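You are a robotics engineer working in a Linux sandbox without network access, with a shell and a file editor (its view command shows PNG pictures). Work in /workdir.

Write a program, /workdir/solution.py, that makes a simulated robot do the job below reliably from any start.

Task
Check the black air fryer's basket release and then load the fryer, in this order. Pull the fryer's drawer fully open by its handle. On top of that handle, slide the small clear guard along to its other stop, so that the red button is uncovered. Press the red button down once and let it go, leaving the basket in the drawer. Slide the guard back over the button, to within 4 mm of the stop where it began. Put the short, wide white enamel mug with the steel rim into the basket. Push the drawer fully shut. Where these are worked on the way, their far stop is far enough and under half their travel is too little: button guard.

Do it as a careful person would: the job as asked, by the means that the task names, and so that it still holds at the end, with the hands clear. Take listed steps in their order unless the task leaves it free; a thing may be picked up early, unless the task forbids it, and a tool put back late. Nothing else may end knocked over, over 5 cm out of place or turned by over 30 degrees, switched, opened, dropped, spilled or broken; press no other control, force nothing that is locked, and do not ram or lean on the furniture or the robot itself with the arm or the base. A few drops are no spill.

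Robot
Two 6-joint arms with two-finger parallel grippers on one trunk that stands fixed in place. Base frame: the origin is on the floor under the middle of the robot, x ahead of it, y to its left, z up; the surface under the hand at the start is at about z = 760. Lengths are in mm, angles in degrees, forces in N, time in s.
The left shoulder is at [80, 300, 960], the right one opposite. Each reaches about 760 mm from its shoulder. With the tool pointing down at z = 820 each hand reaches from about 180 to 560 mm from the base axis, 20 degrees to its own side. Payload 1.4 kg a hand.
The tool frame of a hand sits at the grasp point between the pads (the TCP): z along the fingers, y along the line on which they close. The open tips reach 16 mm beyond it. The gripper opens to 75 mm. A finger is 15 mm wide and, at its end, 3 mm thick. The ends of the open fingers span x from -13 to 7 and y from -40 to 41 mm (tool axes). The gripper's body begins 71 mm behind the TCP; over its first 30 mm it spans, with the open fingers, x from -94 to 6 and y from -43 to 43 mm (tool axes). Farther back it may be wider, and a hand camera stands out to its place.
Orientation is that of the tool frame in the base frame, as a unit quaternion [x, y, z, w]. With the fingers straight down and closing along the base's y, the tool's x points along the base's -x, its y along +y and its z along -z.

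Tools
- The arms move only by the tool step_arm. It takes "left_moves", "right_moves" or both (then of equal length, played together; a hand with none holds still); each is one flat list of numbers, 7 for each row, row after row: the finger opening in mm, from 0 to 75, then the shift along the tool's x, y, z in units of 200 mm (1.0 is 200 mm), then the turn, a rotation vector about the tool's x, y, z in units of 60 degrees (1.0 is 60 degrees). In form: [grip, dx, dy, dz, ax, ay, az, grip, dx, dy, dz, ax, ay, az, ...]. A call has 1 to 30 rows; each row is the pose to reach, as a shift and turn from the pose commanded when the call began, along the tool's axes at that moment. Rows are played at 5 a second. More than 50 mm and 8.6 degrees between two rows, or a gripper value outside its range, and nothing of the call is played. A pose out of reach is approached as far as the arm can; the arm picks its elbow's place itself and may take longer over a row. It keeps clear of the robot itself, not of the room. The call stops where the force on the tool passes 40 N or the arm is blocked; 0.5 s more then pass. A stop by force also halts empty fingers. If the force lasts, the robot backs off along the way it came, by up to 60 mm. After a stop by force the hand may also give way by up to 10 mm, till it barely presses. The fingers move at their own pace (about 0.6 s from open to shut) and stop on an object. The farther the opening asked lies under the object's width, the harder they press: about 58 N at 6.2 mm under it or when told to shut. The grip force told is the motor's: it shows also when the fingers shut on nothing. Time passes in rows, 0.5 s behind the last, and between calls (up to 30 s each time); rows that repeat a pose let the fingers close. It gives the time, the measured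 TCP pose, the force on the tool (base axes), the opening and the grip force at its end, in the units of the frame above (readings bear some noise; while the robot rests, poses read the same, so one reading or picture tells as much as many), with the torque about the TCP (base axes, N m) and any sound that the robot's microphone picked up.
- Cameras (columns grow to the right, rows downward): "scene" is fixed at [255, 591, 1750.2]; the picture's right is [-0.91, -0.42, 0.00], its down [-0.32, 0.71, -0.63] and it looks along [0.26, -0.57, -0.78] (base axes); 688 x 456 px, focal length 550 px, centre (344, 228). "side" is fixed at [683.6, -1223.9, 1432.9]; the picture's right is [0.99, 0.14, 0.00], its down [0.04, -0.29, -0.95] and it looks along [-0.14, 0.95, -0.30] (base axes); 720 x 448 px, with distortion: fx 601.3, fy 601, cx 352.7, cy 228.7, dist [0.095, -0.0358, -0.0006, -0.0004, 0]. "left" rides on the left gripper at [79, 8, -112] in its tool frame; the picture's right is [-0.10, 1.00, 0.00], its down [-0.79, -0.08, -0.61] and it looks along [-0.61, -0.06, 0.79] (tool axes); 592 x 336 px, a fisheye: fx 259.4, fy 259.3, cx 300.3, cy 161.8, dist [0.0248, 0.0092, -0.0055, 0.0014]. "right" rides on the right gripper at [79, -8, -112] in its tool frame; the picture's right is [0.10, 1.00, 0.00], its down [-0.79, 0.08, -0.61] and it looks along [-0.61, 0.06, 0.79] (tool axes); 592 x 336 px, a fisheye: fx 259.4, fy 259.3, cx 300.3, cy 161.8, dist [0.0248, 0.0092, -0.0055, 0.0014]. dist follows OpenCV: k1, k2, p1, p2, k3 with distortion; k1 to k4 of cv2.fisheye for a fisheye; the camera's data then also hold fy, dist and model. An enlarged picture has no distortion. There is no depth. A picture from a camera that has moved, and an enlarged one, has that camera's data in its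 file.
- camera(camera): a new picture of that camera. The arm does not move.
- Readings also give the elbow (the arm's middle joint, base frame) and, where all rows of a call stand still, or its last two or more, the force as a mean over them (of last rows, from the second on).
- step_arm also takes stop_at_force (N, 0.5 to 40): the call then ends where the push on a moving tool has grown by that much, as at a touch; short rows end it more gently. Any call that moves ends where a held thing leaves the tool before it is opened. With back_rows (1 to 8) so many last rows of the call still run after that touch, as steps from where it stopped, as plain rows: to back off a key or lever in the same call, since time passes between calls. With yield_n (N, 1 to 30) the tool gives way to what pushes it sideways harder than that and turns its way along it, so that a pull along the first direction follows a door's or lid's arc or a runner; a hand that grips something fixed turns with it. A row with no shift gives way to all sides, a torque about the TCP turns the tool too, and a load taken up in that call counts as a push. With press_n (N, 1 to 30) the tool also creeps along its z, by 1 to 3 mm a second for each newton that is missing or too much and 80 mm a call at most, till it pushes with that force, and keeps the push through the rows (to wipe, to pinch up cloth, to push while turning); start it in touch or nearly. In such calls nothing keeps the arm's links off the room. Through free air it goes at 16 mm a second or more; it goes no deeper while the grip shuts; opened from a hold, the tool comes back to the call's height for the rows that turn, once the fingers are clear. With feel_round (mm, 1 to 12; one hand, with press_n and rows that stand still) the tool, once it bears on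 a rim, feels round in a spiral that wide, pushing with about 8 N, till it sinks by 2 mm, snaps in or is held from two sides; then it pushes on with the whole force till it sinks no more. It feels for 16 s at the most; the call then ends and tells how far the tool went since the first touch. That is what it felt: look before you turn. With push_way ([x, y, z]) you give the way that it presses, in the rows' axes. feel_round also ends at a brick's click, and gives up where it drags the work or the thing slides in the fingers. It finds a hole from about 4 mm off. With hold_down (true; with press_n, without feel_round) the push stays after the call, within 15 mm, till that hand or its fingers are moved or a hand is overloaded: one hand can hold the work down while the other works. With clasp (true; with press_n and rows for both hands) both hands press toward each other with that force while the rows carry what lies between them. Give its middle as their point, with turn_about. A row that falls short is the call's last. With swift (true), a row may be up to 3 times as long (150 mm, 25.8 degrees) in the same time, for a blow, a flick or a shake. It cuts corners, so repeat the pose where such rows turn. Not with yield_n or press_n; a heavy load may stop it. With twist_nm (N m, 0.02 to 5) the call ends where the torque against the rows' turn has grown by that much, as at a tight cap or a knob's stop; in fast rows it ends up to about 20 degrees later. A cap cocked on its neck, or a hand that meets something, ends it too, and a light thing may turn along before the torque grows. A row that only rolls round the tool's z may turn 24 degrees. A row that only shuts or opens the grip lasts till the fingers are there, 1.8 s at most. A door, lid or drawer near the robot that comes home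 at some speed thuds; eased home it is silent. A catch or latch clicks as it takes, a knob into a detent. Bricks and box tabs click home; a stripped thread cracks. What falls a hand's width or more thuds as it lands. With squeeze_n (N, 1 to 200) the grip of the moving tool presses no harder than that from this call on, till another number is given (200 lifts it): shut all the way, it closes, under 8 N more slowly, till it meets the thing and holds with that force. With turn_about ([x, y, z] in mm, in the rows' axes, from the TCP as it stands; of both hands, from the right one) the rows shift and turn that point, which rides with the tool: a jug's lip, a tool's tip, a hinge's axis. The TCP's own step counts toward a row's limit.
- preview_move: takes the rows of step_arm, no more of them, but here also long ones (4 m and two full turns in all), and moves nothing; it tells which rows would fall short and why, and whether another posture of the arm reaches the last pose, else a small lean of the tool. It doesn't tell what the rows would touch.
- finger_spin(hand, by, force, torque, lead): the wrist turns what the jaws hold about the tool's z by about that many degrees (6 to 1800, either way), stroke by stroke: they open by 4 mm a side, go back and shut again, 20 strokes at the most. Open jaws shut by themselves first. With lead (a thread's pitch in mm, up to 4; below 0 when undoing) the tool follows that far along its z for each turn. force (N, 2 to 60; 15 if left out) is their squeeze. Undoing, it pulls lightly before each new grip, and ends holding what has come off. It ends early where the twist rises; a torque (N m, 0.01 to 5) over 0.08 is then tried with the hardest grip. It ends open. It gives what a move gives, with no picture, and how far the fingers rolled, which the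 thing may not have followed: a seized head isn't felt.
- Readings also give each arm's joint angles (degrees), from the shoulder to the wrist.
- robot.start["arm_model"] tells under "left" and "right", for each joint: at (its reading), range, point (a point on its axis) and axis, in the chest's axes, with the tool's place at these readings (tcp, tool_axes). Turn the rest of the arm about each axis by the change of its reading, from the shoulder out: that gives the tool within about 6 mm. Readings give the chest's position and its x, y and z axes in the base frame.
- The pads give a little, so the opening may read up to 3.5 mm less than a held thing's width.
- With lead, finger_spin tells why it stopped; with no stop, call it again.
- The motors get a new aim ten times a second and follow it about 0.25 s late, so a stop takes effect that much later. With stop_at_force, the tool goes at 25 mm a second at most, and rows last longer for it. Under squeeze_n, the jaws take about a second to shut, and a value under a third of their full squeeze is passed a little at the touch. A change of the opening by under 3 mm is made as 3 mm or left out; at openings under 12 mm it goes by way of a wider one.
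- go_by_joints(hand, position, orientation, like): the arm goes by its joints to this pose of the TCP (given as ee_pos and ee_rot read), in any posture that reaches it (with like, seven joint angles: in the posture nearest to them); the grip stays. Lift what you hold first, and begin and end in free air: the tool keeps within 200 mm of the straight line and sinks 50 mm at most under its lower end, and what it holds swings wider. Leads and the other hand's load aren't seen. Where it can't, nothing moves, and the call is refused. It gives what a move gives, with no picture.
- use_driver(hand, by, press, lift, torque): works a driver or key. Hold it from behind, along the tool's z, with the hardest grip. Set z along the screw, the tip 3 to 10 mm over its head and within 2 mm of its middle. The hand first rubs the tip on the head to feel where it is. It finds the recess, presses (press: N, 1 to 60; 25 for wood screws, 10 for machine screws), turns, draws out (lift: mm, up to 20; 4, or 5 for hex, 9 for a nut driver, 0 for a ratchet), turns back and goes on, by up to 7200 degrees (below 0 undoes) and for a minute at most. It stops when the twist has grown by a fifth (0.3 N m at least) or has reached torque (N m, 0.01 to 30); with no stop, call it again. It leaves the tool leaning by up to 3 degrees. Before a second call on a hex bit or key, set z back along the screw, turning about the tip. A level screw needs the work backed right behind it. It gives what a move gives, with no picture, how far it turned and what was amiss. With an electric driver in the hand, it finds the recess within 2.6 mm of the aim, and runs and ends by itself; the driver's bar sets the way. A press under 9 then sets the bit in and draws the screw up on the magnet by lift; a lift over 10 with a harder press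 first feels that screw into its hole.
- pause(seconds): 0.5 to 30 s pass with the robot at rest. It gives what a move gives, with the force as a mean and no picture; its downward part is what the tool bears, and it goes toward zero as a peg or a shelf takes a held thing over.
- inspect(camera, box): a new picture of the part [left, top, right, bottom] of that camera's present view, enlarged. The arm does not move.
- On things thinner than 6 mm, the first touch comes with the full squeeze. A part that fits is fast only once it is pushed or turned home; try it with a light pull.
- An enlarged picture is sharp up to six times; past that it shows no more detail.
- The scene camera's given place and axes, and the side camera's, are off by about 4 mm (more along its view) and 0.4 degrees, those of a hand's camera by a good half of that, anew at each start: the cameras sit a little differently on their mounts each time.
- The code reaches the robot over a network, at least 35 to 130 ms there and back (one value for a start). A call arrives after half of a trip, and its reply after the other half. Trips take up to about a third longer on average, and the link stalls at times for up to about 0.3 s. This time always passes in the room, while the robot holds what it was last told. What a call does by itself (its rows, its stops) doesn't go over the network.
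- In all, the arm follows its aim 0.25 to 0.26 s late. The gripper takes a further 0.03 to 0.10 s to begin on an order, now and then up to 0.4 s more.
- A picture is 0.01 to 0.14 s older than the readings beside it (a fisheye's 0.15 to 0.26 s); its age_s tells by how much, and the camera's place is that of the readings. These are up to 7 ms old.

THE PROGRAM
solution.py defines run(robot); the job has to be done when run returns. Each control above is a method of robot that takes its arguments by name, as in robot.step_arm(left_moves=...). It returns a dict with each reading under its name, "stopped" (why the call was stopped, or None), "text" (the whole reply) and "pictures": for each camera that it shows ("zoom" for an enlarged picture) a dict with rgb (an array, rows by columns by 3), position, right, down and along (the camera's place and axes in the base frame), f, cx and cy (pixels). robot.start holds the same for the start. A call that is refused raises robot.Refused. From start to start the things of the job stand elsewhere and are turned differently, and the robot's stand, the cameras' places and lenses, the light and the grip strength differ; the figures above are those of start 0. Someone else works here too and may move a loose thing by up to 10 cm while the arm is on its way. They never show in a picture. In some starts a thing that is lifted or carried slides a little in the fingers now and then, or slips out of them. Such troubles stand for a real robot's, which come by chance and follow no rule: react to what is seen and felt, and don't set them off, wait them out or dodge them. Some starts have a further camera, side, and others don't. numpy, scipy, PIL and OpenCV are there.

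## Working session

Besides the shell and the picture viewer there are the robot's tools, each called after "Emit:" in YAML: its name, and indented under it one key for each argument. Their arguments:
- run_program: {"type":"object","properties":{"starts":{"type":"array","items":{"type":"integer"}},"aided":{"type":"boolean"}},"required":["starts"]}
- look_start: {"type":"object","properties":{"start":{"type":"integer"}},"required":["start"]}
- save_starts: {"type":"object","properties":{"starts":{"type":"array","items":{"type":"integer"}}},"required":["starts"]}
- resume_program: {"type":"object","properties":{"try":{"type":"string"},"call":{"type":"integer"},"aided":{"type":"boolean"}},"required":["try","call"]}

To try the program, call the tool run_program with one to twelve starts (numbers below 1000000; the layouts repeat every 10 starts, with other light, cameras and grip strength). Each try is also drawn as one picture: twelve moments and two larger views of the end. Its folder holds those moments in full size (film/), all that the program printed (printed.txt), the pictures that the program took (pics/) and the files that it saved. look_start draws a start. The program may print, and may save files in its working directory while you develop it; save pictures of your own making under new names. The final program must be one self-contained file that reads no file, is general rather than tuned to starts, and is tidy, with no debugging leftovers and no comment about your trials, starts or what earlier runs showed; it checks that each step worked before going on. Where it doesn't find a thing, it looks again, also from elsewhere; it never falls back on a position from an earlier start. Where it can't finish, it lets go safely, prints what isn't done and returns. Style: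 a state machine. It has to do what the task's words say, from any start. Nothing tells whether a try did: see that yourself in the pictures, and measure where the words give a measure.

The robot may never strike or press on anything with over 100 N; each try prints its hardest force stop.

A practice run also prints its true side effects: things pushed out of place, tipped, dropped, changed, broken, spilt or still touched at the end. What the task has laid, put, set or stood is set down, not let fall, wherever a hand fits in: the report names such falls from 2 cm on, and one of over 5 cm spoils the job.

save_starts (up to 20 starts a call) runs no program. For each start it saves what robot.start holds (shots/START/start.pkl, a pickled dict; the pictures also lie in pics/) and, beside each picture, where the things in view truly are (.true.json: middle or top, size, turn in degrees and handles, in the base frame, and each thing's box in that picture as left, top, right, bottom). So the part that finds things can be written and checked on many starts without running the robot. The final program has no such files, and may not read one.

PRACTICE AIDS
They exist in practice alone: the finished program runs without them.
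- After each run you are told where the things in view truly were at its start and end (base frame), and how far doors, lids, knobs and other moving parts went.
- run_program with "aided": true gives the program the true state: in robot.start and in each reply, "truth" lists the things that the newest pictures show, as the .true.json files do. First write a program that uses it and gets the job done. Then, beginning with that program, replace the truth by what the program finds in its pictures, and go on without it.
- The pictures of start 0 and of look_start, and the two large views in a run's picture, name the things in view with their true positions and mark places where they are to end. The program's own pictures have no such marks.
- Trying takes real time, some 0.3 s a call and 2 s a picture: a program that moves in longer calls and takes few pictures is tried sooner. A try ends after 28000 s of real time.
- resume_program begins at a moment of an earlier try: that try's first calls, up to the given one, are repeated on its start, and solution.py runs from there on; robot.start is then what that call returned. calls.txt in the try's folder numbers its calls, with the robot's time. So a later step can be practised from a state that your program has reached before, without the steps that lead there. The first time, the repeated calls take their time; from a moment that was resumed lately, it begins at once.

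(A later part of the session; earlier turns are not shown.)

```bash
cd /workdir && cat runs/018_start3155/out.txt | cut -c1-260 | tail -120
```

```text
200 == free_handle
207 == find_mug || 233.9 0.0 -0.0 [388.0, -66.0, 950.0] [[286.0, -175.0, 799.0], 0]
213 guess 0.54 [ 281.6 -182.   836.5] (0.66 [ 281.6 -182.   836.5])
213 votes 115.00 8.75 True
214 == take_mug
220 rim left 0.73 [ 9.9  5.4 -0.4] [-0.6  0.6 -0. ] 0.89
220 votes 115.00 10.85 115.00 6.48
220 take [ 291.5 -176.6  836.5] [ 252.4 -180.6  824.5] -84.10
225 rim left 0.04 [-50.1  -4.3  -4.9] [3.5 2.1 0. ] 0.51 || 233.9 0.0 -0.0 [388.0, -66.0, 950.0] [[233.0, -167.0, 799.0], 0]
225 votes 115.00 10.24 215.00 8.83
230 mug grip 0.00 || 233.9 0.0 -0.0 [388.0, -66.0, 950.0] [[213.0, -175.0, 799.0], 0]
230 TROUBLE the fingers missed the mug's rim
230 == recover
240 drawer 235.00 235.00
240 == check_basket
243 pale 0.00
245 == find_mug
249 guess 0.28 [ 281.6 -207.5  836.5] (0.48 [ 281.6 -207.5  836.5])
249 votes 145.00 3.48 False
250 guess 1.00 [ 281.6 -207.5  836.5] (0.11 [ 302.6 -180.5  836.5])
254 guess 1.00 [ 281.6 -207.5  836.5] (0.10 [ 307.1 -173.   836.5])
257 guess 1.00 [ 281.6 -207.5  836.5] (0.09 [ 259.1 -227.   836.5])
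260 guess 1.00 [ 281.6 -207.5  836.5] (0.39 [ 236.6 -194.   836.5])
260 votes 145.00 3.48 False
266 guess 1.00 [ 281.6 -207.5  836.5] (0.01 [ 242.6 -185.   836.5])
268 == take_mug
274 rim left 0.51 [-59.3  28.8   3.1] [ 2.3  1.3 -0. ] 0.66
274 votes 145.00 1.74 215.00 1.14
274 take [ 222.3 -178.7  836.5] [ 191.6 -203.3  824.5] -51.28
283 rim left 0.41 [-6.3  2.5  0.1] [-3.2 -1.1 -0. ] 0.64
283 votes 120.00 5.23 285.00 7.19
287 mug grip 2.10 || 233.9 0.0 -0.0 [388.0, -66.0, 950.0] [[224.0, -184.0, 801.0], 3]
288 held [  0.2  -0.  -18.2] [-0.1  0.3  0.1] 0.47 2.10 [ 2.5 39.3  5.7]
288 height 1.33
293 == load_mug || 233.9 0.0 -0.0 [388.0, -66.0, 950.0] [[222.0, -182.0, 811.0], 1]
294 held [-0.5  0.1 -4.8] [ 0.8 -0.5 -0. ] 0.59 2.10 [ 3.7 39.3 10.3]
296 held [-0.1  0.1 -0.1] [ 0.2 -0.1 -0. ] 0.60 2.10 [ 3.6 39.3 10.5] || 233.9 0.0 -0.0 [388.0, -66.0, 950.0] [[226.0, -190.0, 902.0], 3]
296 way 21.48 [486.2  26.  891.9] -73.16 [167.   -4.  -73.5]
296 carry -33.17 0.56
296 TROUBLE the mug is not clear of the drawer
296 == recover
296 == put_back
298 held [ 1.7 -0.4  6.7] [ 0.2  3.9 -0. ] 0.40 2.10 [ 2.8 39.3  3.6] || 233.9 0.0 -0.0 [388.0, -66.0, 950.0] [[201.0, -162.0, 806.0], 8]
298 foot -0.03 -12.72 [-2.5  6.5  4.5]
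299 == recover || 233.9 0.0 -0.0 [388.0, -66.0, 950.0] [[203.0, -155.0, 799.0], 0]
308 drawer 235.00 235.00 || 233.9 0.0 -0.0 [388.0, -66.0, 950.0] [[203.0, -154.0, 799.0], 0]
308 == check_basket
311 pale 204.00
313 == find_mug
317 guess 0.33 [ 268.1 -188.   836.5] (0.50 [ 268.1 -188.   836.5])
317 votes 140.00 3.36 False
318 guess 1.00 [ 268.1 -188.   836.5] (0.12 [ 283.1 -146.   836.5])
322 guess 1.00 [ 268.1 -188.   836.5] (0.10 [ 293.6 -152.   836.5])
325 guess 1.00 [ 268.1 -188.   836.5] (0.10 [ 277.1 -146.   836.5])
328 guess 1.00 [ 268.1 -188.   836.5] (0.39 [ 223.1 -174.5  836.5])
328 votes 140.00 3.36 False
334 guess 1.00 [ 268.1 -188.   836.5] (0.01 [ 223.1 -156.5  836.5])
336 == take_mug
342 rim left 0.44 [-62.4  30.6   3.5] [-0.2 -0.2  0. ] 0.78
342 votes 125.00 3.17 230.00 4.50
342 take [ 205.7 -157.4  836.5] [ 168.3 -169.3  824.5] -72.34
349 rim left 0.35 [-0.2 -1.2 -4.4] [-1.2  2.4 -0.1] 0.50
349 votes 100.00 8.91 100.00 9.00
351 mug grip 0.00
351 TROUBLE the fingers missed the mug's rim
351 == recover
361 drawer 235.00 235.00
361 == check_basket
364 pale 0.00
367 == find_mug
371 guess 0.32 [ 268.1 -188.   836.5] (0.50 [ 268.1 -188.   836.5])
371 votes 140.00 3.59 False
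372 guess 1.00 [ 268.1 -188.   836.5] (0.11 [ 283.1 -146.   836.5])
376 guess 1.00 [ 268.1 -188.   836.5] (0.10 [ 293.6 -153.5  836.5])
379 guess 1.00 [ 268.1 -188.   836.5] (0.10 [ 275.6 -156.5  836.5])
382 guess 1.00 [ 268.1 -188.   836.5] (0.39 [ 223.1 -174.5  836.5])
382 votes 140.00 3.59 False
388 guess 1.00 [ 268.1 -188.   836.5] (0.11 [ 248.6 -203.   836.5])
390 == take_mug
396 rim left 0.38 [-64.2  28.6   0.9] [-0.2  0.3 -0. ] 0.69
396 votes 100.00 2.84 100.00 5.41
396 take [ 203.9 -159.4  836.5] [ 238.8 -141.3  824.5] -62.62
400 rim left 0.36 [ 1.9  1.8 -1.9] [-0.   0.8 -0. ] 0.54
400 votes 100.00 7.73 100.00 6.31
402 mug grip 0.00
402 TROUBLE the fingers missed the mug's rim
402 == recover
412 drawer 235.00 235.00
412 == check_basket
415 pale 316.00
417 == find_mug
421 guess 0.32 [ 268.1 -188.   836.5] (0.50 [ 268.1 -188.   836.5])
421 votes 140.00 3.43 False
422 guess 1.00 [ 268.1 -188.   836.5] (0.11 [ 283.1 -146.   836.5])
426 guess 1.00 [ 268.1 -188.   836.5] (0.11 [ 293.6 -153.5  836.5])
429 guess 1.00 [ 268.1 -188.   836.5] (0.10 [ 275.6 -156.5  836.5])
432 guess 1.00 [ 268.1 -188.   836.5] (0.38 [ 223.1 -173.   836.5])
432 votes 140.00 3.43 False
438 guess 1.00 [ 268.1 -188.   836.5] (0.00 [ 293.6 -158.   836.5])
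440 == take_mug
446 rim left 0.24 [-58.5  28.6  -1.6] [-2.7  2.1 -0. ] 0.63
446 votes 105.00 7.83 100.00 10.19
446 take [ 209.6 -159.4  836.5] [ 172.3 -171.5  824.5] -71.97
450 rim left 0.17 [-5.1 -0.8 -2.7] [-0.1 -0.9  0. ] 0.36 || 233.9 0.0 -0.0 [388.0, -66.0, 950.0] [[201.0, -151.0, 799.0], 0]
450 TROUBLE the mug is no longer where it was seen
450 == recover
460 drawer 235.00 235.00 || 233.9 0.0 -0.0 [388.0, -66.0, 950.0] [[199.0, -145.0, 799.0], 0]
460 == check_basket
463 pale 84.00
465 == find_mug
469 guess 0.24 [ 266.6 -179.   836.5] (0.51 [ 266.6 -179.   836.5])
469 votes 140.00 3.16 False
470 guess 1.00 [ 266.6 -179.   836.5] (0.11 [ 259.1 -221.   836.5])
474 guess 1.00 [ 266.6 -179.   836.5] (0.10 [ 290.6 -138.5  836.5])
477 guess 1.00 [ 266.6 -179.   836.5] (0.10 [ 274.1 -147.5  836.5])
480 guess 1.00 [ 266.6 -179.   836.5] (0.39 [ 221.6 -164.   836.5])
480 votes 140.00 3.16 False
486 guess 1.00 [ 266.6 -179.   836.5] (0.06 [ 221.6 -141.5  836.5])
488 == recover
495 drawer 235.00 235.00
```

```bash
cd /workdir && wc -l src/*.py && cat src/g_job.py
```

```text
  195 src/a_base.py
  201 src/b_handle.py
   50 src/c_find.py
  137 src/d_mug.py
  266 src/e_arm.py
  184 src/f_plan.py
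  522 src/g_job.py
   40 src/z_dev.py
 1595 total

# ---------------------------------------------------------------- the job

STEPS = ["pull the drawer fully open", "slide the guard open", "press the red button",
         "slide the guard back", "put the mug into the basket", "push the drawer shut"]
NOTHING, DRAWER_OPEN, GUARD_OPEN, PRESSED, GUARD_BACK, LOADED, FINISHED = range(7)
PATIENCE = 5  # how often a state is tried


class Job:
    """A state machine: each state does one thing, checks it and returns the next state."""

    def __init__(self, robot):
        self.left, self.right = Arm(robot, "left"), Arm(robot, "right")
        self.fixed_cameras = [FixedCamera(robot, name) for name in ("scene", "side") if name in robot.start["pictures"]]
        self.progress = NOTHING
        self.visits = Counter()
        self.fryer = None  # the button's pose while the drawer is shut
        self.drawn = 0.0  # how far the drawer is out
        self.shut_guard_look = None
        self.mug = None  # the rim's pose where the mug last stood, x towards its handle
        self.votes = None  # the scores for the way that handle points
        self.grasp = None  # where the left hand is to take it
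        self.carrier = None  # the arm that has lifted the mug
        self.held = None  # the mug's pose in that hand

    @property
    def inward(self):
        return self.fryer.R[:, 0]

    @property
    def handle(self):
        return self.fryer.moved(-self.drawn * self.inward)

    @property
    def basket(self):
        return self.handle.nudged([BASKET_U, 0, BASKET_RIM_W, 0, 0, 0])

    # ------------------------------------------------------------ looking

    def viewpoints(self, lean):
        """Cameras that look at the table from ever more places."""
        yield from self.fixed_cameras
        for arm, bearings in ((self.right, (20, 60, -20)), (self.left, (-50, -10))):
            arm.fingers(75)
            for bearing in bearings:
                arm.come_over(Pose(arm.linkage.base + 220 * circle(bearing) + SAFE_Z * UP, tool_axes(bearing, lean)))
                yield arm
            self.park(arm)

    def sight_button(self, arm):
        """Anchor an arm roughly on the red button."""
        seen = onto_button(arm.close_up(self.handle.p, 120), self.handle, 90)
        if seen is None:
            raise Trouble("the red button is not in sight")
        note('button', arm.hand, self.handle.local(seen.p))
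        arm.anchor(seen, self.handle)

    def sight_top(self, edges=None):
        """Anchor the right arm on the handle's top. Returns the picture and the handle's pose in it."""
        if edges is None:
            edges = np.vstack([handle_edges(), button_edges()] + [catch_edges()] * int(self.drawn > 100))
        pic = self.right.close_up(self.handle.world([0, 0, -5]), 42)
        seen, share = fit_edges(pic, edges, search_edges(pic, edges, self.handle, 4)[0])
        note('sight', self.handle.local(seen.p), turn_of(self.handle.R.T @ seen.R), share)
        if share < 0.5:
            raise Trouble("the handle's top is not plainly seen")
        self.right.anchor(seen, self.handle)
        return pic, seen

    def sight_grip(self):
        """Anchor the left arm on the outline of the handle's grip."""
        pic = self.left.close_up(self.handle.world([-35, 16, -58]), 75)
        seen, _ = search_edges(pic, grip_edges(), self.handle, 22)
        seen, share = search_edges(pic, grip_edges(), seen, 7)
        note('grip', self.handle.local(seen.p), turn_of(self.handle.R.T @ seen.R), share)
        if share < 0.45:
            raise Trouble("the handle's grip is not plainly seen")
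        self.left.anchor(seen, self.handle)

    def look_at_guard(self):
        """Bring the right hand over the guard and tell how it looks."""
        right = self.right
        right.fingers(50)
        view = self.handle @ tip_at(-12, 24)
        if np.linalg.norm(right.pose.p - view.p) > 30:
            right.come_over(self.handle @ tip_at(-25, 40))
            self.sight_button(right)
            self.sight_top()
        right.go(view, 2)
        look = guard_sight(*self.sight_top())
        note('guard', look)
        return look

    def guard_is_open(self, look):
        return look.edge < 0.6 * self.shut_guard_look.edge and look.haze > self.shut_guard_look.haze + 0.15

    def guard_is_shut(self, look):
        return look.edge > 0.6 * self.shut_guard_look.edge and abs(look.slid - self.shut_guard_look.slid) < 2.0

    def sight_mug(self, arm, within):
        """Anchor an arm on the standing mug, which must be within so many mm of where it was seen."""
        score, place = find_rims(arm.close_up(self.mug.p, 50 + within), self.mug.p, within)[0]
        pic = arm.close_up(place - 10 * UP, 90)
        rim, share = fit_rim(pic, Pose(place, np.eye(3)))
        note('rim', arm.hand, score, rim.p - self.mug.p, turn_of(rim.R), share)
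        if share < 0.5 or abs(rim.p[2] - RIM_Z) > 22:
            raise Trouble("the mug is no longer where it was seen")
        self.votes = self.votes / 2 + handle_scores(pic, rim)
        note('votes', YAWS[self.votes.argmax()], self.votes.max(), YAWS[handle_scores(pic, rim).argmax()], handle_scores(pic, rim).max())
        standing = Pose([*rim.p[:2], RIM_Z], np.eye(3))
        arm.anchor(rim, standing)
        self.mug = Pose(arm.as_found(standing, 20).p, turn([0, 0, YAWS[self.votes.argmax()]]))

    def sight_held(self, arm):
        """Check that the mug hangs in the hand, and take note of how."""
        mug = arm.pose @ self.held
        rim, share = fit_rim(arm.close_up(mug.p, 70), mug, arm.pose.R[:, 1])
        note('held', mug.local(rim.p), turn_of(mug.R.T @ rim.R), share, arm.width, arm.pose.local(rim.p))
        if arm.width < 1.0:
            raise Trouble("the mug has slipped out of the fingers")
        if share > 0.3:
            self.held = arm.pose.inverse() @ rim

    def sight_basket(self):
        """Anchor the left arm, which holds the mug, on the basket's rim; its height is known from the mug."""
        left, basket = self.left, self.basket
        balls = laden_balls(self.held)
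        seen, share = fit_basket(left.close_up(basket.p, 135), basket, placed(left.pose, balls[balls[:, 2] > -70]))
        note('basket', basket.local(seen.p), turn_of(basket.R.T @ seen.R), share)
        if share < 0.28:
            raise Trouble("the basket's rim is not plainly seen")
        height = left.shift[2]
        left.anchor(seen, basket)
        left.shift[2] = height

    # ------------------------------------------------------------ motions

    def park(self, arm):
        bearing = 10 if arm is self.left else -45
        arm.unanchor()
        arm.come_over(Pose(arm.linkage.base + 280 * circle(bearing) + SAFE_Z * UP, tool_axes(bearing, 12)))

    def withdraw(self, arm):
        """Let go, back off along the fingers and park."""
        arm.follow([arm.reading], 5)
        arm.fingers(max(arm.grip, min(75.0, arm.width + 25)))
        back = arm.pose.moved(10 * UP - 55 * arm.pose.R[:, 2])
        if arm.pose.p[2] < SAFE_Z - 20 and arm.reaches(back):
            arm.move(back, step=15)
        self.park(arm)

    def grasp_handle(self):
        right = self.right
        right.fingers(75)
        views = (self.handle @ tip_at(u, 25) for u in range(-60, -260, -10))
        right.come_over(next((view for view in views if right.reaches(view.moved(15 * self.inward))), self.handle))
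        self.sight_button(right)
        self.sight_top()
        self.fryer = right.as_found(self.fryer)
        grasp = self.handle @ HANDLE_GRASP
        right.move(grasp.moved(-60 * self.inward + 70 * UP), grasp.moved(-45 * self.inward + 10 * UP))
        right.go(grasp, 2.5)
        right.fingers(0, squeeze=50)
        note('grasp', right.width)
        if not 31 < right.width < 39:
            raise Trouble("the fingers missed the handle")

    def release_handle(self):
        right = self.right
        right.bear(self.inward)
        right.fingers(62)
        right.move(right.pose.moved(-40 * self.inward + 10 * UP), right.pose.moved(-55 * self.inward + 80 * UP))

    def slide_guard(self, start, end, force):
        """Pinch the guard's sides and slide it from one stop to the other."""
        right, height = self.right, -1.0
        right.go(self.handle @ tip_at(-2 - start, 7), 1.5, step=8)
        self.sight_top()
        for _ in range(4):
            right.settle((self.handle @ tip_at(-2 - start, height)).p, 0.9)
            right.fingers(0, squeeze=3 * force)
            note('pinch', right.width, self.handle.local(right.pose.world(FINGERTIP)))
            if 25 < right.width < 34.5:
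                way = self.inward * np.sign(start - end)
                right.push(0.7 * GUARD_TRAVEL * way, 3)
                stalled = right.drag(way, 0.3 * GUARD_TRAVEL + 9, 2.5, force)
                note('slid', stalled, right.lead(way), right.width, self.handle.local(right.pose.world(FINGERTIP)))
                right.bear(way, 1)
                break
            height += 2.0 if right.width > 30 else -2.5
            right.fingers(50)
        right.fingers(50)
        right.push(22 * UP)

    def approach_mug(self, arm, grasp):
        arm.fingers(RIM_OPENING)
        arm.come_over(backed_off(grasp))
        self.sight_mug(arm, 60)

    def pick(self, arm, grasp):
        """Pinch the mug's rim and lift it a little."""
        self.held = grasp.inverse() @ self.mug
        arm.move(backed_off(grasp))
        arm.go(grasp.moved(-45 * grasp.R[:, 2]), 2.5)
        facing = self.mug.R
        self.sight_mug(arm, 15)
        self.mug = Pose(self.mug.p, facing)
        arm.go(self.mug @ self.held.inverse(), 1.5, step=15)
        arm.fingers(0, squeeze=200)
        note('mug grip', arm.width)
        if not 1.0 < arm.width < 9:
            raise Trouble("the fingers missed the mug's rim")
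        self.sight_held(arm)
        note('height', (arm.pose @ self.held).p[2] - RIM_Z)
        arm.shift = arm.shift + ((arm.pose @ self.held).p[2] - RIM_Z) * UP
        self.carrier = arm
        arm.go(arm.pose.moved(16 * UP), 3, step=6)
        arm.trail = [arm.command]

    def set_down(self, arm, floor):
        """Lower the held mug until its foot meets a floor, and let go."""
        self.sight_held(arm)
        least = arm.lead(-UP)
        for _ in range(14):
            mug, least = arm.pose @ self.held, min(least, arm.lead(-UP))
            foot = (mug.world(mug_balls()[:, :3])[:, 2] - mug_balls()[:, 3]).min()
            note('foot', foot - floor, arm.lead(-UP), arm.force)
            if foot < floor + 0.5 or arm.lead(-UP) > least + 18:
                break
            arm.push(-np.clip(0.6 * (foot - floor), 2, 8) * UP, 4)
        arm.fingers(24)
        self.carrier = None

    def way_in(self):
        """The left hand's poses from the basket's floor upward."""
        gap, way = plan_loading(self.left, self.fryer, self.held)
        note('way', gap, *([way[0].p, heading(way[0].R[:, 2]), self.handle.local((way[0] @ self.held).p)] if way else []))
        if gap < 4:
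            raise Trouble("the mug does not fit into the basket as it is held")
        return way

    # ------------------------------------------------------------ states

    def survey(self):
        for arm in (self.left, self.right):
            if self.visits["survey"] == 1:
                arm.calibrate()
            note('lens', arm.hand, arm.lens_error)
            self.park(arm)
        self.fryer = next(filter(None, (find_fryer(eye.picture()) for eye in self.viewpoints(lean=35))), None)
        if self.fryer is None:
            raise Trouble("the fryer was not found")
        note('fryer', self.fryer.p, heading(self.inward))
        return self.find_mug

    def find_mug(self):
        """Find the mug and the way its handle points, and see whether it has to be moved first."""
        self.park(self.left)
        self.park(self.right)
        table = (self.left.linkage.base + self.right.linkage.base) / 2 + [350, -130, 0]
        found, self.votes = None, np.zeros(len(YAWS))
        for eye in self.viewpoints(lean=12):
            guesses = [(1.0, found)] if found is not None else find_rims(eye.picture(), table, 400)
            for score, guess in guesses:
                if score < 0.18:
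                    break
                pic = eye.close_up(guess - 25 * UP, 125)
                note('guess', score, guess, find_rims(pic, guess, 45)[0])
                score, place = find_rims(pic, guess, 45)[0]
                if score > 0.36:
                    found = place if found is None else found
                    self.votes += handle_scores(pic, Pose(place, np.eye(3)))
                    note('votes', YAWS[self.votes.argmax()], self.votes.max(), is_decided(self.votes))
                    break
            if is_decided(self.votes) or (eye is self.left and found is not None):
                break
        if found is None:
            raise Trouble("the mug was not found")
        self.park(self.left)
        self.mug = Pose(found, turn([0, 0, YAWS[self.votes.argmax()]]))
        if self.progress == NOTHING and in_the_way(self.fryer, self.mug):
            return self.move_mug
        self.grasp = loading_grasp(self.left, self.fryer, self.mug, 8)
        if self.grasp is None:
            return self.move_mug
        return self.open_drawer if self.progress == NOTHING else self.take_mug

    def move_mug(self):
        """Set the mug down clear of the drawer, where the left hand can take it."""
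        right = self.right
        for eye in self.viewpoints(lean=12):
            plan = plan_move(right, self.left, self.fryer, self.drawn, self.mug, clutter(eye.picture(), self.mug))
            if plan:
                break
        else:
            raise Trouble("there is no way to bring the mug to a better place")
        self.park(self.left)
        (grasp, goal), before = plan, self.mug.p
        note('move', self.mug.p, grasp.p, goal.p, heading(grasp.R[:, 2]))
        self.approach_mug(right, grasp)
        self.pick(right, grasp.moved(self.mug.p - before))
        self.sight_held(right)
        right.go(goal.moved(16 * UP), 4, step=15)
        self.set_down(right, TABLE)
        right.move(backed_off(right.pose), step=15)
        return self.find_mug

    def open_drawer(self):
        right, way, attempt = self.right, -self.inward, self.visits["open_drawer"]
        self.grasp_handle()
        start = right.pose.p - self.drawn * way
        try:
            stuck = right.drag(way, 15, 3, 16)
            note('crack', stuck, right.lead(way), right.force)
            if not stuck and right.lead(way) < 14 + 2 * attempt:  # a harder pull is dragging the whole fryer
                right.drag(way, DRAWER_TRAVEL - 45 - (right.pose.p - start) @ way, 30, 20)
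                stuck = right.drag(way, 60, 3, 4 + 2 * attempt)
            note('pulled', stuck, (right.pose.p - start) @ self.fryer.R, right.lead(way), right.force)
        finally:
            self.drawn = min(DRAWER_TRAVEL, (right.pose.p - start) @ way)
        self.release_handle()
        if not stuck or self.drawn < DRAWER_TRAVEL - 5 * attempt:
            raise Trouble("the drawer did not come to its stop")
        self.drawn, self.progress = DRAWER_TRAVEL, max(self.progress, DRAWER_OPEN)
        return self.next_step()

    def open_guard(self):
        look = self.look_at_guard()
        self.shut_guard_look = self.shut_guard_look or look
        if self.guard_is_open(look):
            self.progress = GUARD_OPEN
            return self.hold_handle
        self.slide_guard(0, GUARD_TRAVEL, 3 + 2 * self.visits["open_guard"])
        return self.open_guard

    def hold_handle(self):
        """A press would tip the fryer and the guard would shove the drawer in, so the left hand holds the handle."""
        left, aside = self.left, self.handle.R[:, 1]
        if self.right.pose.p[2] < SAFE_Z - 20:
            self.right.move(self.handle @ tip_at(-12, 50), self.handle @ tip_at(-12, 60, -130))
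        left.fingers(56)
        left.come_over(self.handle @ SIDE_VIEW)
        self.sight_button(left)
        left.move(self.handle @ GRIP_VIEW)
        self.sight_grip()
        prop = self.handle @ HANDLE_PROP
        left.go(prop.moved(45 * aside), 3)
        left.go(prop, 3, step=10)
        left.bear(aside)
        left.fingers(0, squeeze=50)
        note('prop', left.width, self.handle.local(left.pose.p), left.force, self.handle.R.T @ (left.command.p - left.reading.p))
        if not 11 < left.width < 23:
            raise Trouble("the left hand missed the handle")
        left.bear(UP, 5)
        left.bear(-self.inward, 4)
        return self.press_button if self.progress == GUARD_OPEN else self.shut_guard

    def press_button(self):
        right = self.right
        if not self.guard_is_open(self.look_at_guard()):
            self.progress = DRAWER_OPEN
            raise Trouble("the guard covers the button")
        right.fingers(0, squeeze=30)
        right.go(self.handle @ tip_at(0, 10), 1.2, step=8)
        self.sight_top(np.vstack([handle_edges(), button_edges()]))
        right.settle((self.handle @ tip_at(0, 6)).p, 1.0)
        depth, right.clicked = 0.0, False
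        try:
            while depth < BUTTON_TRAVEL - 0.4 and right.lead(-UP) < 22:
                right.push(-3 * UP, 3)
                depth = button_depth(*self.sight_top(handle_edges()))
                note('press', depth, self.handle.local(right.pose.world(FINGERTIP)), right.lead(-UP), right.force)
            right.push(-2.5 * UP, 3)
        finally:
            if right.clicked or depth > 0.7 * BUTTON_TRAVEL:
                self.progress = PRESSED
        right.move(self.handle @ tip_at(-2, 24), step=12)
        if self.progress < PRESSED:
            raise Trouble("the button did not go down")
        return self.shut_guard

    def shut_guard(self):
        if self.guard_is_shut(self.look_at_guard()):
            self.progress = GUARD_BACK
            return self.free_handle
        self.slide_guard(GUARD_TRAVEL, 0, 3 + 2 * self.visits["shut_guard"])
        return self.shut_guard

    def free_handle(self):
        left = self.left
        self.park(self.right)
        left.bear(UP)
        left.bear(self.inward)
        left.fingers(56)
        left.move(left.pose.moved(65 * self.handle.R[:, 1] + 10 * UP), self.handle @ SIDE_VIEW.moved([0, 20, 0]))
        return self.find_mug

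    def take_mug(self):
        left = self.left
        self.park(self.right)
        self.approach_mug(left, self.grasp)
        grasp = loading_grasp(left, self.fryer, self.mug, 0)
        if grasp is None:
            self.park(left)
            return self.move_mug
        note('take', self.mug.p, grasp.p, heading(grasp.R[:, 2]))
        if fryer_gap(self.fryer, self.drawn, line(left.pose, backed_off(grasp)), hand_balls(RIM_OPENING)) < 20:
            left.move(left.aloft(left.pose), left.aloft(backed_off(grasp)))
        self.pick(left, grasp)
        return self.load_mug

    def load_mug(self):
        left = self.left
        self.sight_held(left)
        lifted = upward(left, left.pose, self.held, LIFTS + RIM_Z - (left.pose @ self.held).p[2])
        if lifted is None:
            raise Trouble("the mug cannot be lifted as it is held")
        left.move(*lifted, step=20)
        left.settle(lifted[-1].p, 10)
        left.as_found(self.mug)
        self.sight_held(left)
        view = short_of(self.way_in()[-1], 55)
        note('carry', fryer_gap(self.fryer, self.drawn, line(left.pose, view), laden_balls(self.held)), left.droop)
        if fryer_gap(self.fryer, self.drawn, line(left.pose, view), laden_balls(self.held)) < 15:
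            raise Trouble("the mug is not clear of the drawer")
        left.travel(view)
        self.sight_held(left)
        self.sight_basket()
        way = self.way_in()
        for pose in way[:0:-1]:
            left.go(pose, 2.5, step=10)
        self.set_down(left, self.handle.p[2] + BASKET_FLOOR_W)
        left.move(*way[1:], step=15)
        return self.check_basket

    def check_basket(self):
        """Look whether the mug is in the basket."""
        left = self.left
        bearing = heading(self.basket.p - left.linkage.base)
        left.come_over(left.aloft(Pose(self.basket.p - 60 * circle(bearing), tool_axes(bearing, 30))))
        area = pale_area(left.picture(), self.basket.p, 85)
        note('pale', area)
        self.park(left)
        if area < 1000:
            return self.find_mug
        self.progress = LOADED
        return self.shut_drawer

    def shut_drawer(self):
        right, way = self.right, self.inward
        self.grasp_handle()
        shut, right.clicked = right.pose.p + self.drawn * way, False
        try:
            right.drag(way, self.drawn - 50, 30, 20)
            limit = 12 + 4 * self.visits["shut_drawer"]
            while not right.clicked and right.lead(way) < limit and (right.pose.p - shut) @ way < 6:
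                right.push(3 * way, 3)
            right.bear(way, max(9, right.lead(way)))
            note('pushed', right.clicked, (right.pose.p - shut) @ self.fryer.R, right.lead(way), right.force)
        finally:
            self.drawn = max(0.0, (shut - right.pose.p) @ way)
        self.release_handle()
        if not right.clicked and self.drawn > 6:
            raise Trouble("the drawer did not go home")
        self.progress = FINISHED
        self.park(right)
        return None

    def put_back(self):
        """Carry the held mug back the way it came and stand it on the table."""
        arm = self.carrier
        arm.follow(arm.trail[::-1])
        self.set_down(arm, TABLE)
        return self.recover

    def recover(self):
        """Get the hands clear and take the job up again at the first step that is not done."""
        if self.carrier and self.carrier.width > 1.0 and self.visits["put_back"] < PATIENCE:
            return self.put_back
        self.carrier = None
        self.withdraw(self.right)
        self.withdraw(self.left)
        if self.fryer is not None and self.progress < FINISHED:
            sights = (find_drawer(eye.picture(), self.fryer) for eye in self.viewpoints(lean=35))
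            drawn = next((drawn for drawn in sights if drawn is not None), self.drawn)
            note('drawer', drawn, self.drawn)
            if abs(drawn - self.drawn) > 20:
                self.drawn = drawn
        return self.next_step()

    def next_step(self):
        if self.progress == NOTHING and self.drawn < 20:
            self.drawn = 0.0
            return self.survey
        if self.progress < LOADED and self.drawn < DRAWER_TRAVEL:
            return self.open_drawer
        return [self.open_drawer, self.open_guard, self.hold_handle, self.hold_handle,
                self.check_basket, self.shut_drawer, None][self.progress]


def run(robot):
    job = Job(robot)
    state, given_up = job.survey, False
    while state and job.visits["recover"] < 3 * PATIENCE:
        name = state.__name__
        job.visits[name] += 1
        if state not in (job.recover, job.put_back):
            if given_up:
                break
            if job.visits[name] > (3 if state in (job.find_mug, job.check_basket) else 1) * PATIENCE:
                state, given_up = job.recover, True
                continue
        note('==', name)
        try:
            state = state()
        except (Trouble, robot.Refused) as trouble:
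            print(f"{name}: {trouble}")
            note('TROUBLE', trouble)
            state = job.recover
    if job.progress < FINISHED:
        print("Not done: " + "; ".join(STEPS[job.progress:]))
```

```bash
cd /workdir && cat src/a_base.py src/e_arm.py
```

```text
"""Check an air fryer's basket release, then load the fryer with the enamel mug.

The right hand works the drawer, the guard and the button. The left hand holds
the handle up while the button is pressed, and sets the mug into the basket.
Lengths are in mm and angles in degrees. The fryer's own axes have their origin
on top of the red button: u into the fryer, v to its left, w up.
"""
from collections import Counter, namedtuple
from itertools import islice, product

import cv2
import numpy as np
from scipy.interpolate import PchipInterpolator
from scipy.ndimage import gaussian_filter1d, map_coordinates
from scipy.optimize import least_squares, minimize
from scipy.spatial.transform import Rotation

UP = np.array([0.0, 0.0, 1.0])
TABLE = 760.0
SAFE_Z = TABLE + 275.0

# The fryer.
BUTTON_Z = TABLE + 195.0
BODY_U = 160.0
BASKET_U = 159.0
BASKET_RADIUS = 102.3
BASKET_RIM_W = -18.0
BASKET_FLOOR_W = -150.0
DRAWER_TRAVEL = 235.0
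GUARD_TRAVEL = 22.0
BUTTON_TRAVEL = 5.0

# The mug.
MUG_RADIUS = 40.0
MUG_HEIGHT = 76.5
RIM_Z = TABLE + MUG_HEIGHT
GRASP_DEPTH = 12.0


class Trouble(Exception):
    """A step did not work out."""


# ---------------------------------------------------------------- geometry

def unit(v):
    v = np.asarray(v, float)
    return v / np.linalg.norm(v)


def turn(rotvec):
    return Rotation.from_rotvec(np.asarray(rotvec, float), degrees=True).as_matrix()


def turn_of(matrix):
    return Rotation.from_matrix(matrix).as_rotvec(degrees=True)


def heading(v):
    return float(np.degrees(np.arctan2(v[1], v[0])))


def wrap(angle):
    return (angle + 180.0) % 360.0 - 180.0


def circle(angles):
    a = np.radians(angles)
    return np.stack([np.cos(a), np.sin(a), np.zeros_like(a)], -1)


def tool_axes(yaw, lean, roll=0.0):
    """Fingers pointing down, then leaning forward by lean along the heading yaw."""
    return turn([0, 0, yaw]) @ turn([0, -lean, 0]) @ np.diag([-1.0, 1.0, -1.0]) @ turn([0, 0, roll])


class Pose:
    """An origin p and axes R (as columns) in the base frame."""

    def __init__(self, p, R):
        self.p, self.R = np.array(p, float), np.array(R, float)

    def world(self, local):
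        return np.asarray(local, float) @ self.R.T + self.p

    def local(self, world):
        return (np.asarray(world, float) - self.p) @ self.R

    def moved(self, shift):
        return Pose(self.p + shift, self.R)

    def nudged(self, x):
        """Shifted by x[:3] and turned by x[3:], both in its own axes."""
        return Pose(self.world(x[:3]), self.R @ turn(x[3:]))

    def inverse(self):
        return Pose(-self.p @ self.R, self.R.T)

    def __matmul__(self, other):
        return Pose(self.world(other.p), self.R @ other.R)


# ---------------------------------------------------------------- pictures

def project(pic, points):
    """Pixel coordinates of base-frame points; pixel centres lie at halves."""
    d = np.asarray(points, float) - pic["position"]
    x, y, z = d @ pic["right"], d @ pic["down"], d @ pic["along"]
    if pic.get("model") == "fisheye":
        r = np.hypot(x, y) + 1e-9
        t = np.arctan2(r, z)
        gain = t * np.polyval(np.r_[pic["dist"][::-1], 1.0], t * t) / r
        a, b = x * gain, y * gain
    else:
        z = np.maximum(z, 1e-3)
        a, b = x / z, y / z
        if pic.get("model") == "radial":
            k1, k2, _, _, k3 = pic["dist"]
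            gain = np.polyval([k3, k2, k1, 1.0], np.minimum(a * a + b * b, 1.0))
            a, b = a * gain, b * gain
    return np.stack([pic["cx"] + pic["f"] * a, pic["cy"] + pic.get("fy", pic["f"]) * b], -1)


def ray(pic, pixel):
    """The direction in which a pixel looks."""
    axes = np.array([pic["right"], pic["down"], pic["along"]])
    start = (np.asarray(pixel, float) - [pic["cx"], pic["cy"]]) / pic["f"]
    fit = least_squares(lambda s: project(pic, pic["position"] + np.r_[s, 1.0] @ axes) - pixel, start)
    return unit(np.r_[fit.x, 1.0] @ axes)


def at_height(pic, pixel, z):
    way = ray(pic, pixel)
    return pic["position"] + way * (z - pic["position"][2]) / min(way[2], -1e-3)


def inside(pic, pixels, margin=2.0):
    height, width = pic["rgb"].shape[:2]
    x, y = pixels[..., 0], pixels[..., 1]
    return (x > margin) & (x < width - margin) & (y > margin) & (y < height - margin)


def sample(image, pixels):
    return map_coordinates(image, [pixels[..., 1] - 0.5, pixels[..., 0] - 0.5], order=1, mode="nearest")


def scale_at(pic, point):
    """Pixels per mm at a point."""
    d = np.asarray(point, float) - pic["position"]
    return pic["f"] / (np.linalg.norm(d) if pic.get("model") == "fisheye" else max(d @ pic["along"], 1.0))


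def box_around(pic, place, radius):
    """The square part of a picture that shows what lies within a radius of a place."""
    height, width = pic["rgb"].shape[:2]
    half = np.clip(radius * scale_at(pic, place), 30, height / 2 - 1)
    middle = np.clip(project(pic, place), half, [width - half, height - half])
    return np.r_[middle - half, middle + half].astype(int).tolist()


def grey(pic, blur=0.8):
    return cv2.GaussianBlur(pic["rgb"].astype(np.float32).mean(2), (0, 0), blur)


def disc(radius):
    return cv2.getStructuringElement(cv2.MORPH_ELLIPSE, (2 * int(radius) + 1,) * 2)


def redness(pic, blur=0.8):
    rgb = cv2.GaussianBlur(pic["rgb"].astype(np.float32), (0, 0), blur)
    return rgb[..., 0] - np.maximum(rgb[..., 1], rgb[..., 2])


def red_spots(pic):
    """Middle and area of each clearly red patch."""
    red = redness(pic)
    mask = (red > 28) & (red > 0.2 * cv2.GaussianBlur(pic["rgb"][..., 0].astype(np.float32), (0, 0), 0.8))
    _, _, stats, middles = cv2.connectedComponentsWithStats(mask.astype(np.uint8))
    return [(middle + 0.5, area) for middle, area in zip(middles[1:], stats[1:, cv2.CC_STAT_AREA])]


def softened(misses, scale):
    """Misses shrunk so that those far beyond a scale hardly count in a least-squares fit."""
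    return np.sign(misses) * scale * np.sqrt(np.log1p((misses / scale) ** 2))


def steepest(read, at, normals, reach):
    """The steepest drop in what read gives along each normal, and how far it is to be trusted."""
    steps = np.arange(-reach - 1, reach + 1.01, 0.5)
    values = read(at[:, None] + steps[:, None] * normals[:, None])
    drop = -np.gradient(gaussian_filter1d(values, 1, axis=1), 0.5, axis=1)
    best, rows = drop[:, 1:-1].argmax(1) + 1, np.arange(len(at))
    before, peak, after = drop[rows, best - 1], drop[rows, best], drop[rows, best + 1]
    fine = np.clip(0.5 * (before - after) / (before - 2 * peak + after - 1e-9), -0.5, 0.5)
    return at + normals * (steps[best] + 0.5 * fine)[:, None], np.clip((peak - 2) / 8, 0, 1)

# ---------------------------------------------------------------- the arms

JOINTS = [0, 1, 3, 4, 5, 6]
FINGERTIP = np.array([5.0, 0.0, 16.0])
SAG = 10.0  # about how far a hand hangs below its reading
MOST_LEAD = 27.0  # how far a command may get ahead of a hand that does not follow


def blend(a, b, share):
    return Pose(a.p + share * (b.p - a.p), a.R @ turn(share * turn_of(a.R.T @ b.R)))


def apart(a, b):
    """Distance and angle between two poses."""
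    return np.linalg.norm(b.p - a.p), np.linalg.norm(turn_of(a.R.T @ b.R))


class Linkage:
    """The kinematics of one arm."""

    def __init__(self, start, hand):
        model = start["arm_model"][hand]
        chest = Pose(start["chest position"], np.transpose(start["chest axes"]))
        self.home = np.array(model["at"])[JOINTS]
        self.points = chest.world(np.array(model["point"])[JOINTS])
        self.axes = np.array([unit(chest.R @ model["axis"][j]) for j in JOINTS])
        self.tool = Pose(chest.world(model["tcp"]), turn(turn_of(chest.R @ np.transpose(model["tool_axes"]))))
        self.low, self.high = (np.array(model["range"])[JOINTS] + [4, -4]).T
        self.low[2] = 27.0  # the controller does not stretch the elbow any farther
        self.base = self.points[0] * [1, 1, 0]

    def chain(self, angles):
        """The tool's pose, and a point and the axis of each joint."""
        body, points, axes = Pose(np.zeros(3), np.eye(3)), [], []
        turns = turn(self.axes * (angles - self.home)[:, None])
        for point, axis, spin in zip(self.points, self.axes, turns):
            points.append(body.world(point))
            axes.append(body.R @ axis)
            body = Pose(body.world(point - spin @ point), body.R @ spin)
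        return Pose(body.world(self.tool.p), body.R @ self.tool.R), np.array(points), np.array(axes)

    def angles(self, pose):
        """The joint angles for a pose, or None where it is out of reach."""
        angles = self.home.copy()
        angles[0] += heading(pose.p - 200 * pose.R[:, 2] - self.base) * np.sign(self.axes[0, 2])
        for _ in range(20):
            now, points, axes = self.chain(angles)
            miss = np.r_[pose.p - now.p, 3 * turn_of(pose.R @ now.R.T)]
            if np.linalg.norm(miss) < 0.3:
                return angles
            rates = np.c_[np.radians(np.cross(axes, now.p - points)), 3 * axes].T
            step = np.linalg.solve(rates.T @ rates + 0.02 * np.eye(6), rates.T @ miss)
            angles = np.clip(angles + step / max(1.0, np.abs(step).max() / 25), self.low, self.high)
        return None

    def reaches(self, pose):
        return self.angles(pose) is not None

    def sweep(self, start, goal):
        """Poses from start to goal along which all joints turn evenly."""
        a, b = self.angles(start), self.angles(goal)
        count = int(np.abs(b - (self.home if a is None else a)).max() / 4) + 2
        shares = (1 - np.cos(np.linspace(0, np.pi, count + 1)[1:])) / 2
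        if a is None:
            return [blend(start, goal, share) for share in shares]
        return [self.chain(a + share * (b - a))[0] for share in shares]


class FixedCamera:
    def __init__(self, robot, name):
        self.robot, self.name = robot, name

    def picture(self):
        return self.robot.camera(camera=self.name)["pictures"][self.name]

    def close_up(self, place, radius):
        box = box_around(self.robot.start["pictures"][self.name], place, radius)
        return self.robot.inspect(camera=self.name, box=box)["pictures"]["zoom"]


class Arm:
    """One arm with its camera.

    The readings come from the motors and are some millimetres and degrees off.
    anchor() takes that error from the sight of a known thing; from then on all
    poses and pictures are corrected by it.
    """

    def __init__(self, robot, hand):
        self.robot, self.hand = robot, hand
        self.linkage = Linkage(robot.start, hand)
        self.clicked = False
        self.trail = []  # the poses commanded of late
        self.take(robot.start)
        self.command, self.grip = self.reading, 75.0
        self.unanchor()
        lens = robot.start["pictures"][hand]
        self.lens = dict(lens, position=self.reading.local(lens["position"]),
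                         **{axis: lens[axis] @ self.reading.R for axis in ("right", "down", "along")})
        self.lens_error = np.zeros(3)

    def take(self, reply):
        self.reading = Pose(reply[self.hand + "_ee_pos"], Rotation.from_quat(reply[self.hand + "_ee_rot"]).as_matrix())
        self.force = np.array(reply[self.hand + "_ft_force"], float)
        self.width = float(reply[self.hand + "_width"])
        self.clicked |= "click" in str(reply.get("heard"))

    @property
    def pose(self):
        return Pose(self.reading.p - self.shift, self.tilt.T @ self.reading.R)

    def as_read(self, pose):
        return Pose(pose.p + self.shift, self.tilt @ pose.R)

    def reaches(self, pose):
        return self.linkage.reaches(self.as_read(pose))

    def anchor(self, seen, known):
        """Correct the readings so that a thing seen at one pose comes to lie at its known one."""
        now = self.pose
        self.shift = self.reading.p - known.world(seen.local(now.p))
        self.tilt = self.reading.R @ (known.R @ seen.R.T @ now.R).T

    def unanchor(self):
        self.shift, self.tilt = SAG * UP, np.eye(3)
        self.droop = 0.0  # how far the reading has lately stayed below the command

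    def as_found(self, pose, own_error=0.0):
        """Trust the readings again on the level, but for so many mm. Returns where that puts the thing anchored on."""
        level = self.shift * [1, 1, 0]
        level *= max(0.0, 1 - own_error / (np.linalg.norm(level) + 1e-9))
        self.shift = self.shift - level
        return pose.moved(level)

    def play(self, commands, **options):
        """Command these poses, a row each. Returns why the arm stopped short, or None."""
        for first in range(0, len(commands), 30):
            part, start = commands[first:first + 30], self.command
            rows = [np.r_[self.grip, start.local(pose.p) / 200, turn_of(start.R.T @ pose.R) / 60] for pose in part]
            reply = self.robot.step_arm(**{self.hand + "_moves": np.ravel(rows).tolist()}, **options)
            self.take(reply)
            self.command = self.reading if reply["stopped"] else part[-1]
            self.trail += part[:1 + np.argmin([apart(pose, self.command)[0] for pose in part])]
            if reply["stopped"]:
                return reply["stopped"]
        return None

    def follow(self, commands, step=40.0):
        """Go through the commanded poses in straight lines, at most step mm to a row."""
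        rows, last = [], self.command
        for pose in commands:
            distance, angle = apart(last, pose)
            count = int(max(distance / step, angle / min(8.0, 1 + step / 3))) + 1
            rows += [blend(last, pose, (i + 1) / count) for i in range(count)]
            last = pose
        stop = self.play(rows)
        if stop:
            raise Trouble(f"the {self.hand} arm was stopped: {stop}")

    def command_for(self, pose):
        """The command that brings the hand to a pose, leaning a little if the arm cannot reach it otherwise."""
        exact = self.as_read(pose).moved(self.droop * UP)
        across = np.cross(unit((exact.p - self.linkage.base) * [1, 1, 0]), UP)
        for lean in (0, 3, -3, 6, -6, 9, -9):
            command = Pose(exact.p, turn(lean * across) @ exact.R)
            if self.linkage.reaches(command):
                return command
        raise Trouble(f"the {self.hand} arm cannot reach")

    def move(self, *poses, step=30.0):
        self.follow([self.command_for(pose) for pose in poses], step)

    def travel(self, pose):
        self.follow(self.linkage.sweep(self.command, self.command_for(pose)))

    def aloft(self, pose):
        """The pose raised above the open drawer, and drawn in or leaning as far as the arm needs for that."""
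        inward = unit((self.linkage.base - pose.p) * [1, 1, 0])
        forward = np.cross(UP, inward)
        for back, lean in sorted(product(range(0, 301, 20), range(0, 41, 5)), key=lambda way: way[0] + 4 * way[1]):
            raised = Pose(pose.p + max(0.0, SAFE_Z - pose.p[2]) * UP + back * inward, turn(lean * forward) @ pose.R)
            if self.reaches(raised):
                return raised
        raise Trouble(f"the {self.hand} arm cannot reach")

    def come_over(self, pose):
        """Go to a pose by way of the free air above the things."""
        if np.linalg.norm((pose.p - self.pose.p)[:2]) > 80:
            if self.pose.p[2] < SAFE_Z - 20:
                self.move(self.aloft(self.pose))
            self.travel(self.aloft(pose))
        self.move(pose)

    def push(self, shift, step=10.0):
        """Shift the command, whatever the hand is lagging."""
        self.follow([self.command.moved(shift)], step)

    def settle(self, place, within):
        """Work the TCP onto a place against the joints' friction."""
        gain = 0.7
        for _ in range(10):
            miss = place - self.pose.p
            if np.linalg.norm(miss) < within:
                self.droop = max(0.0, (self.droop + self.lead(UP)) / 2)
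                break
            before, room = self.reading.p, MOST_LEAD - self.lead(unit(miss))
            if room < 1:
                break
            self.push(unit(miss) * min(gain * np.linalg.norm(miss), room))
            stuck = (self.reading.p - before) @ unit(miss) < 0.25 * np.linalg.norm(miss)
            gain = min(1.3, 1.4 * gain) if stuck else 0.6

    def go(self, pose, within=1.5, step=20.0):
        self.move(pose, step=step)
        self.settle(pose.p, within)

    def lead(self, way):
        """How far the command is ahead of the hand along a way."""
        return (self.command.p - self.reading.p) @ way

    def bear(self, way, lead=0.0):
        """Set that lead; the soft joints turn it into a push of some 1.3 N per mm."""
        self.push(way * (lead - self.lead(way)), 5)

    def drag(self, way, distance, stride, extra):
        """Draw what the hand holds along a way, up to a distance or until it stalls.

        It has stalled when the lead has grown by extra mm. Returns whether it did.
        """
        start, least = self.pose.p, np.inf
        while (self.pose.p - start) @ way < distance:
            before = self.pose.p
            self.push(stride * way, min(stride, 12))
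            if (self.pose.p - before) @ way > 0.6 * stride:
                least = min(least + 0.5, self.lead(way))
            if self.lead(way) > min(least, 7) + extra:
                return True
        return False

    def fingers(self, opening, squeeze=None):
        self.grip = float(opening)
        self.play([self.command] * (7 if squeeze else 4), **({"squeeze_n": squeeze} if squeeze else {}))

    def corrected(self, pic):
        now, back = self.pose, self.tilt.T
        return dict(pic, position=now.world(self.reading.local(pic["position"]) + self.lens_error),
                    **{axis: back @ pic[axis] for axis in ("right", "down", "along")})

    def picture(self):
        return self.corrected(self.robot.camera(camera=self.hand)["pictures"][self.hand])

    def close_up(self, place, radius):
        """An enlarged picture of what lies within a radius of a place."""
        box = box_around(self.lens, self.pose.local(place), radius)
        return self.corrected(self.robot.inspect(camera=self.hand, box=box)["pictures"]["zoom"])

    def calibrate(self):
        """Take the camera's true seat on the hand from where the open fingertips show."""
        tips = self.pose.world([[5.6, s * (self.width / 2 + 2.1), 16] for s in (-1, 1)])
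        pic = self.close_up(self.pose.world(FINGERTIP), 55)
        seen = [find_fingertip(pic, tip) for tip in tips]
        if all(tip is not None for tip in seen):
            error = least_squares(lambda x: (project(pic, tips - x) - seen).ravel(), np.zeros(3)).x
            if np.linalg.norm(error) < 15:
                self.lens_error += error @ self.pose.R
```

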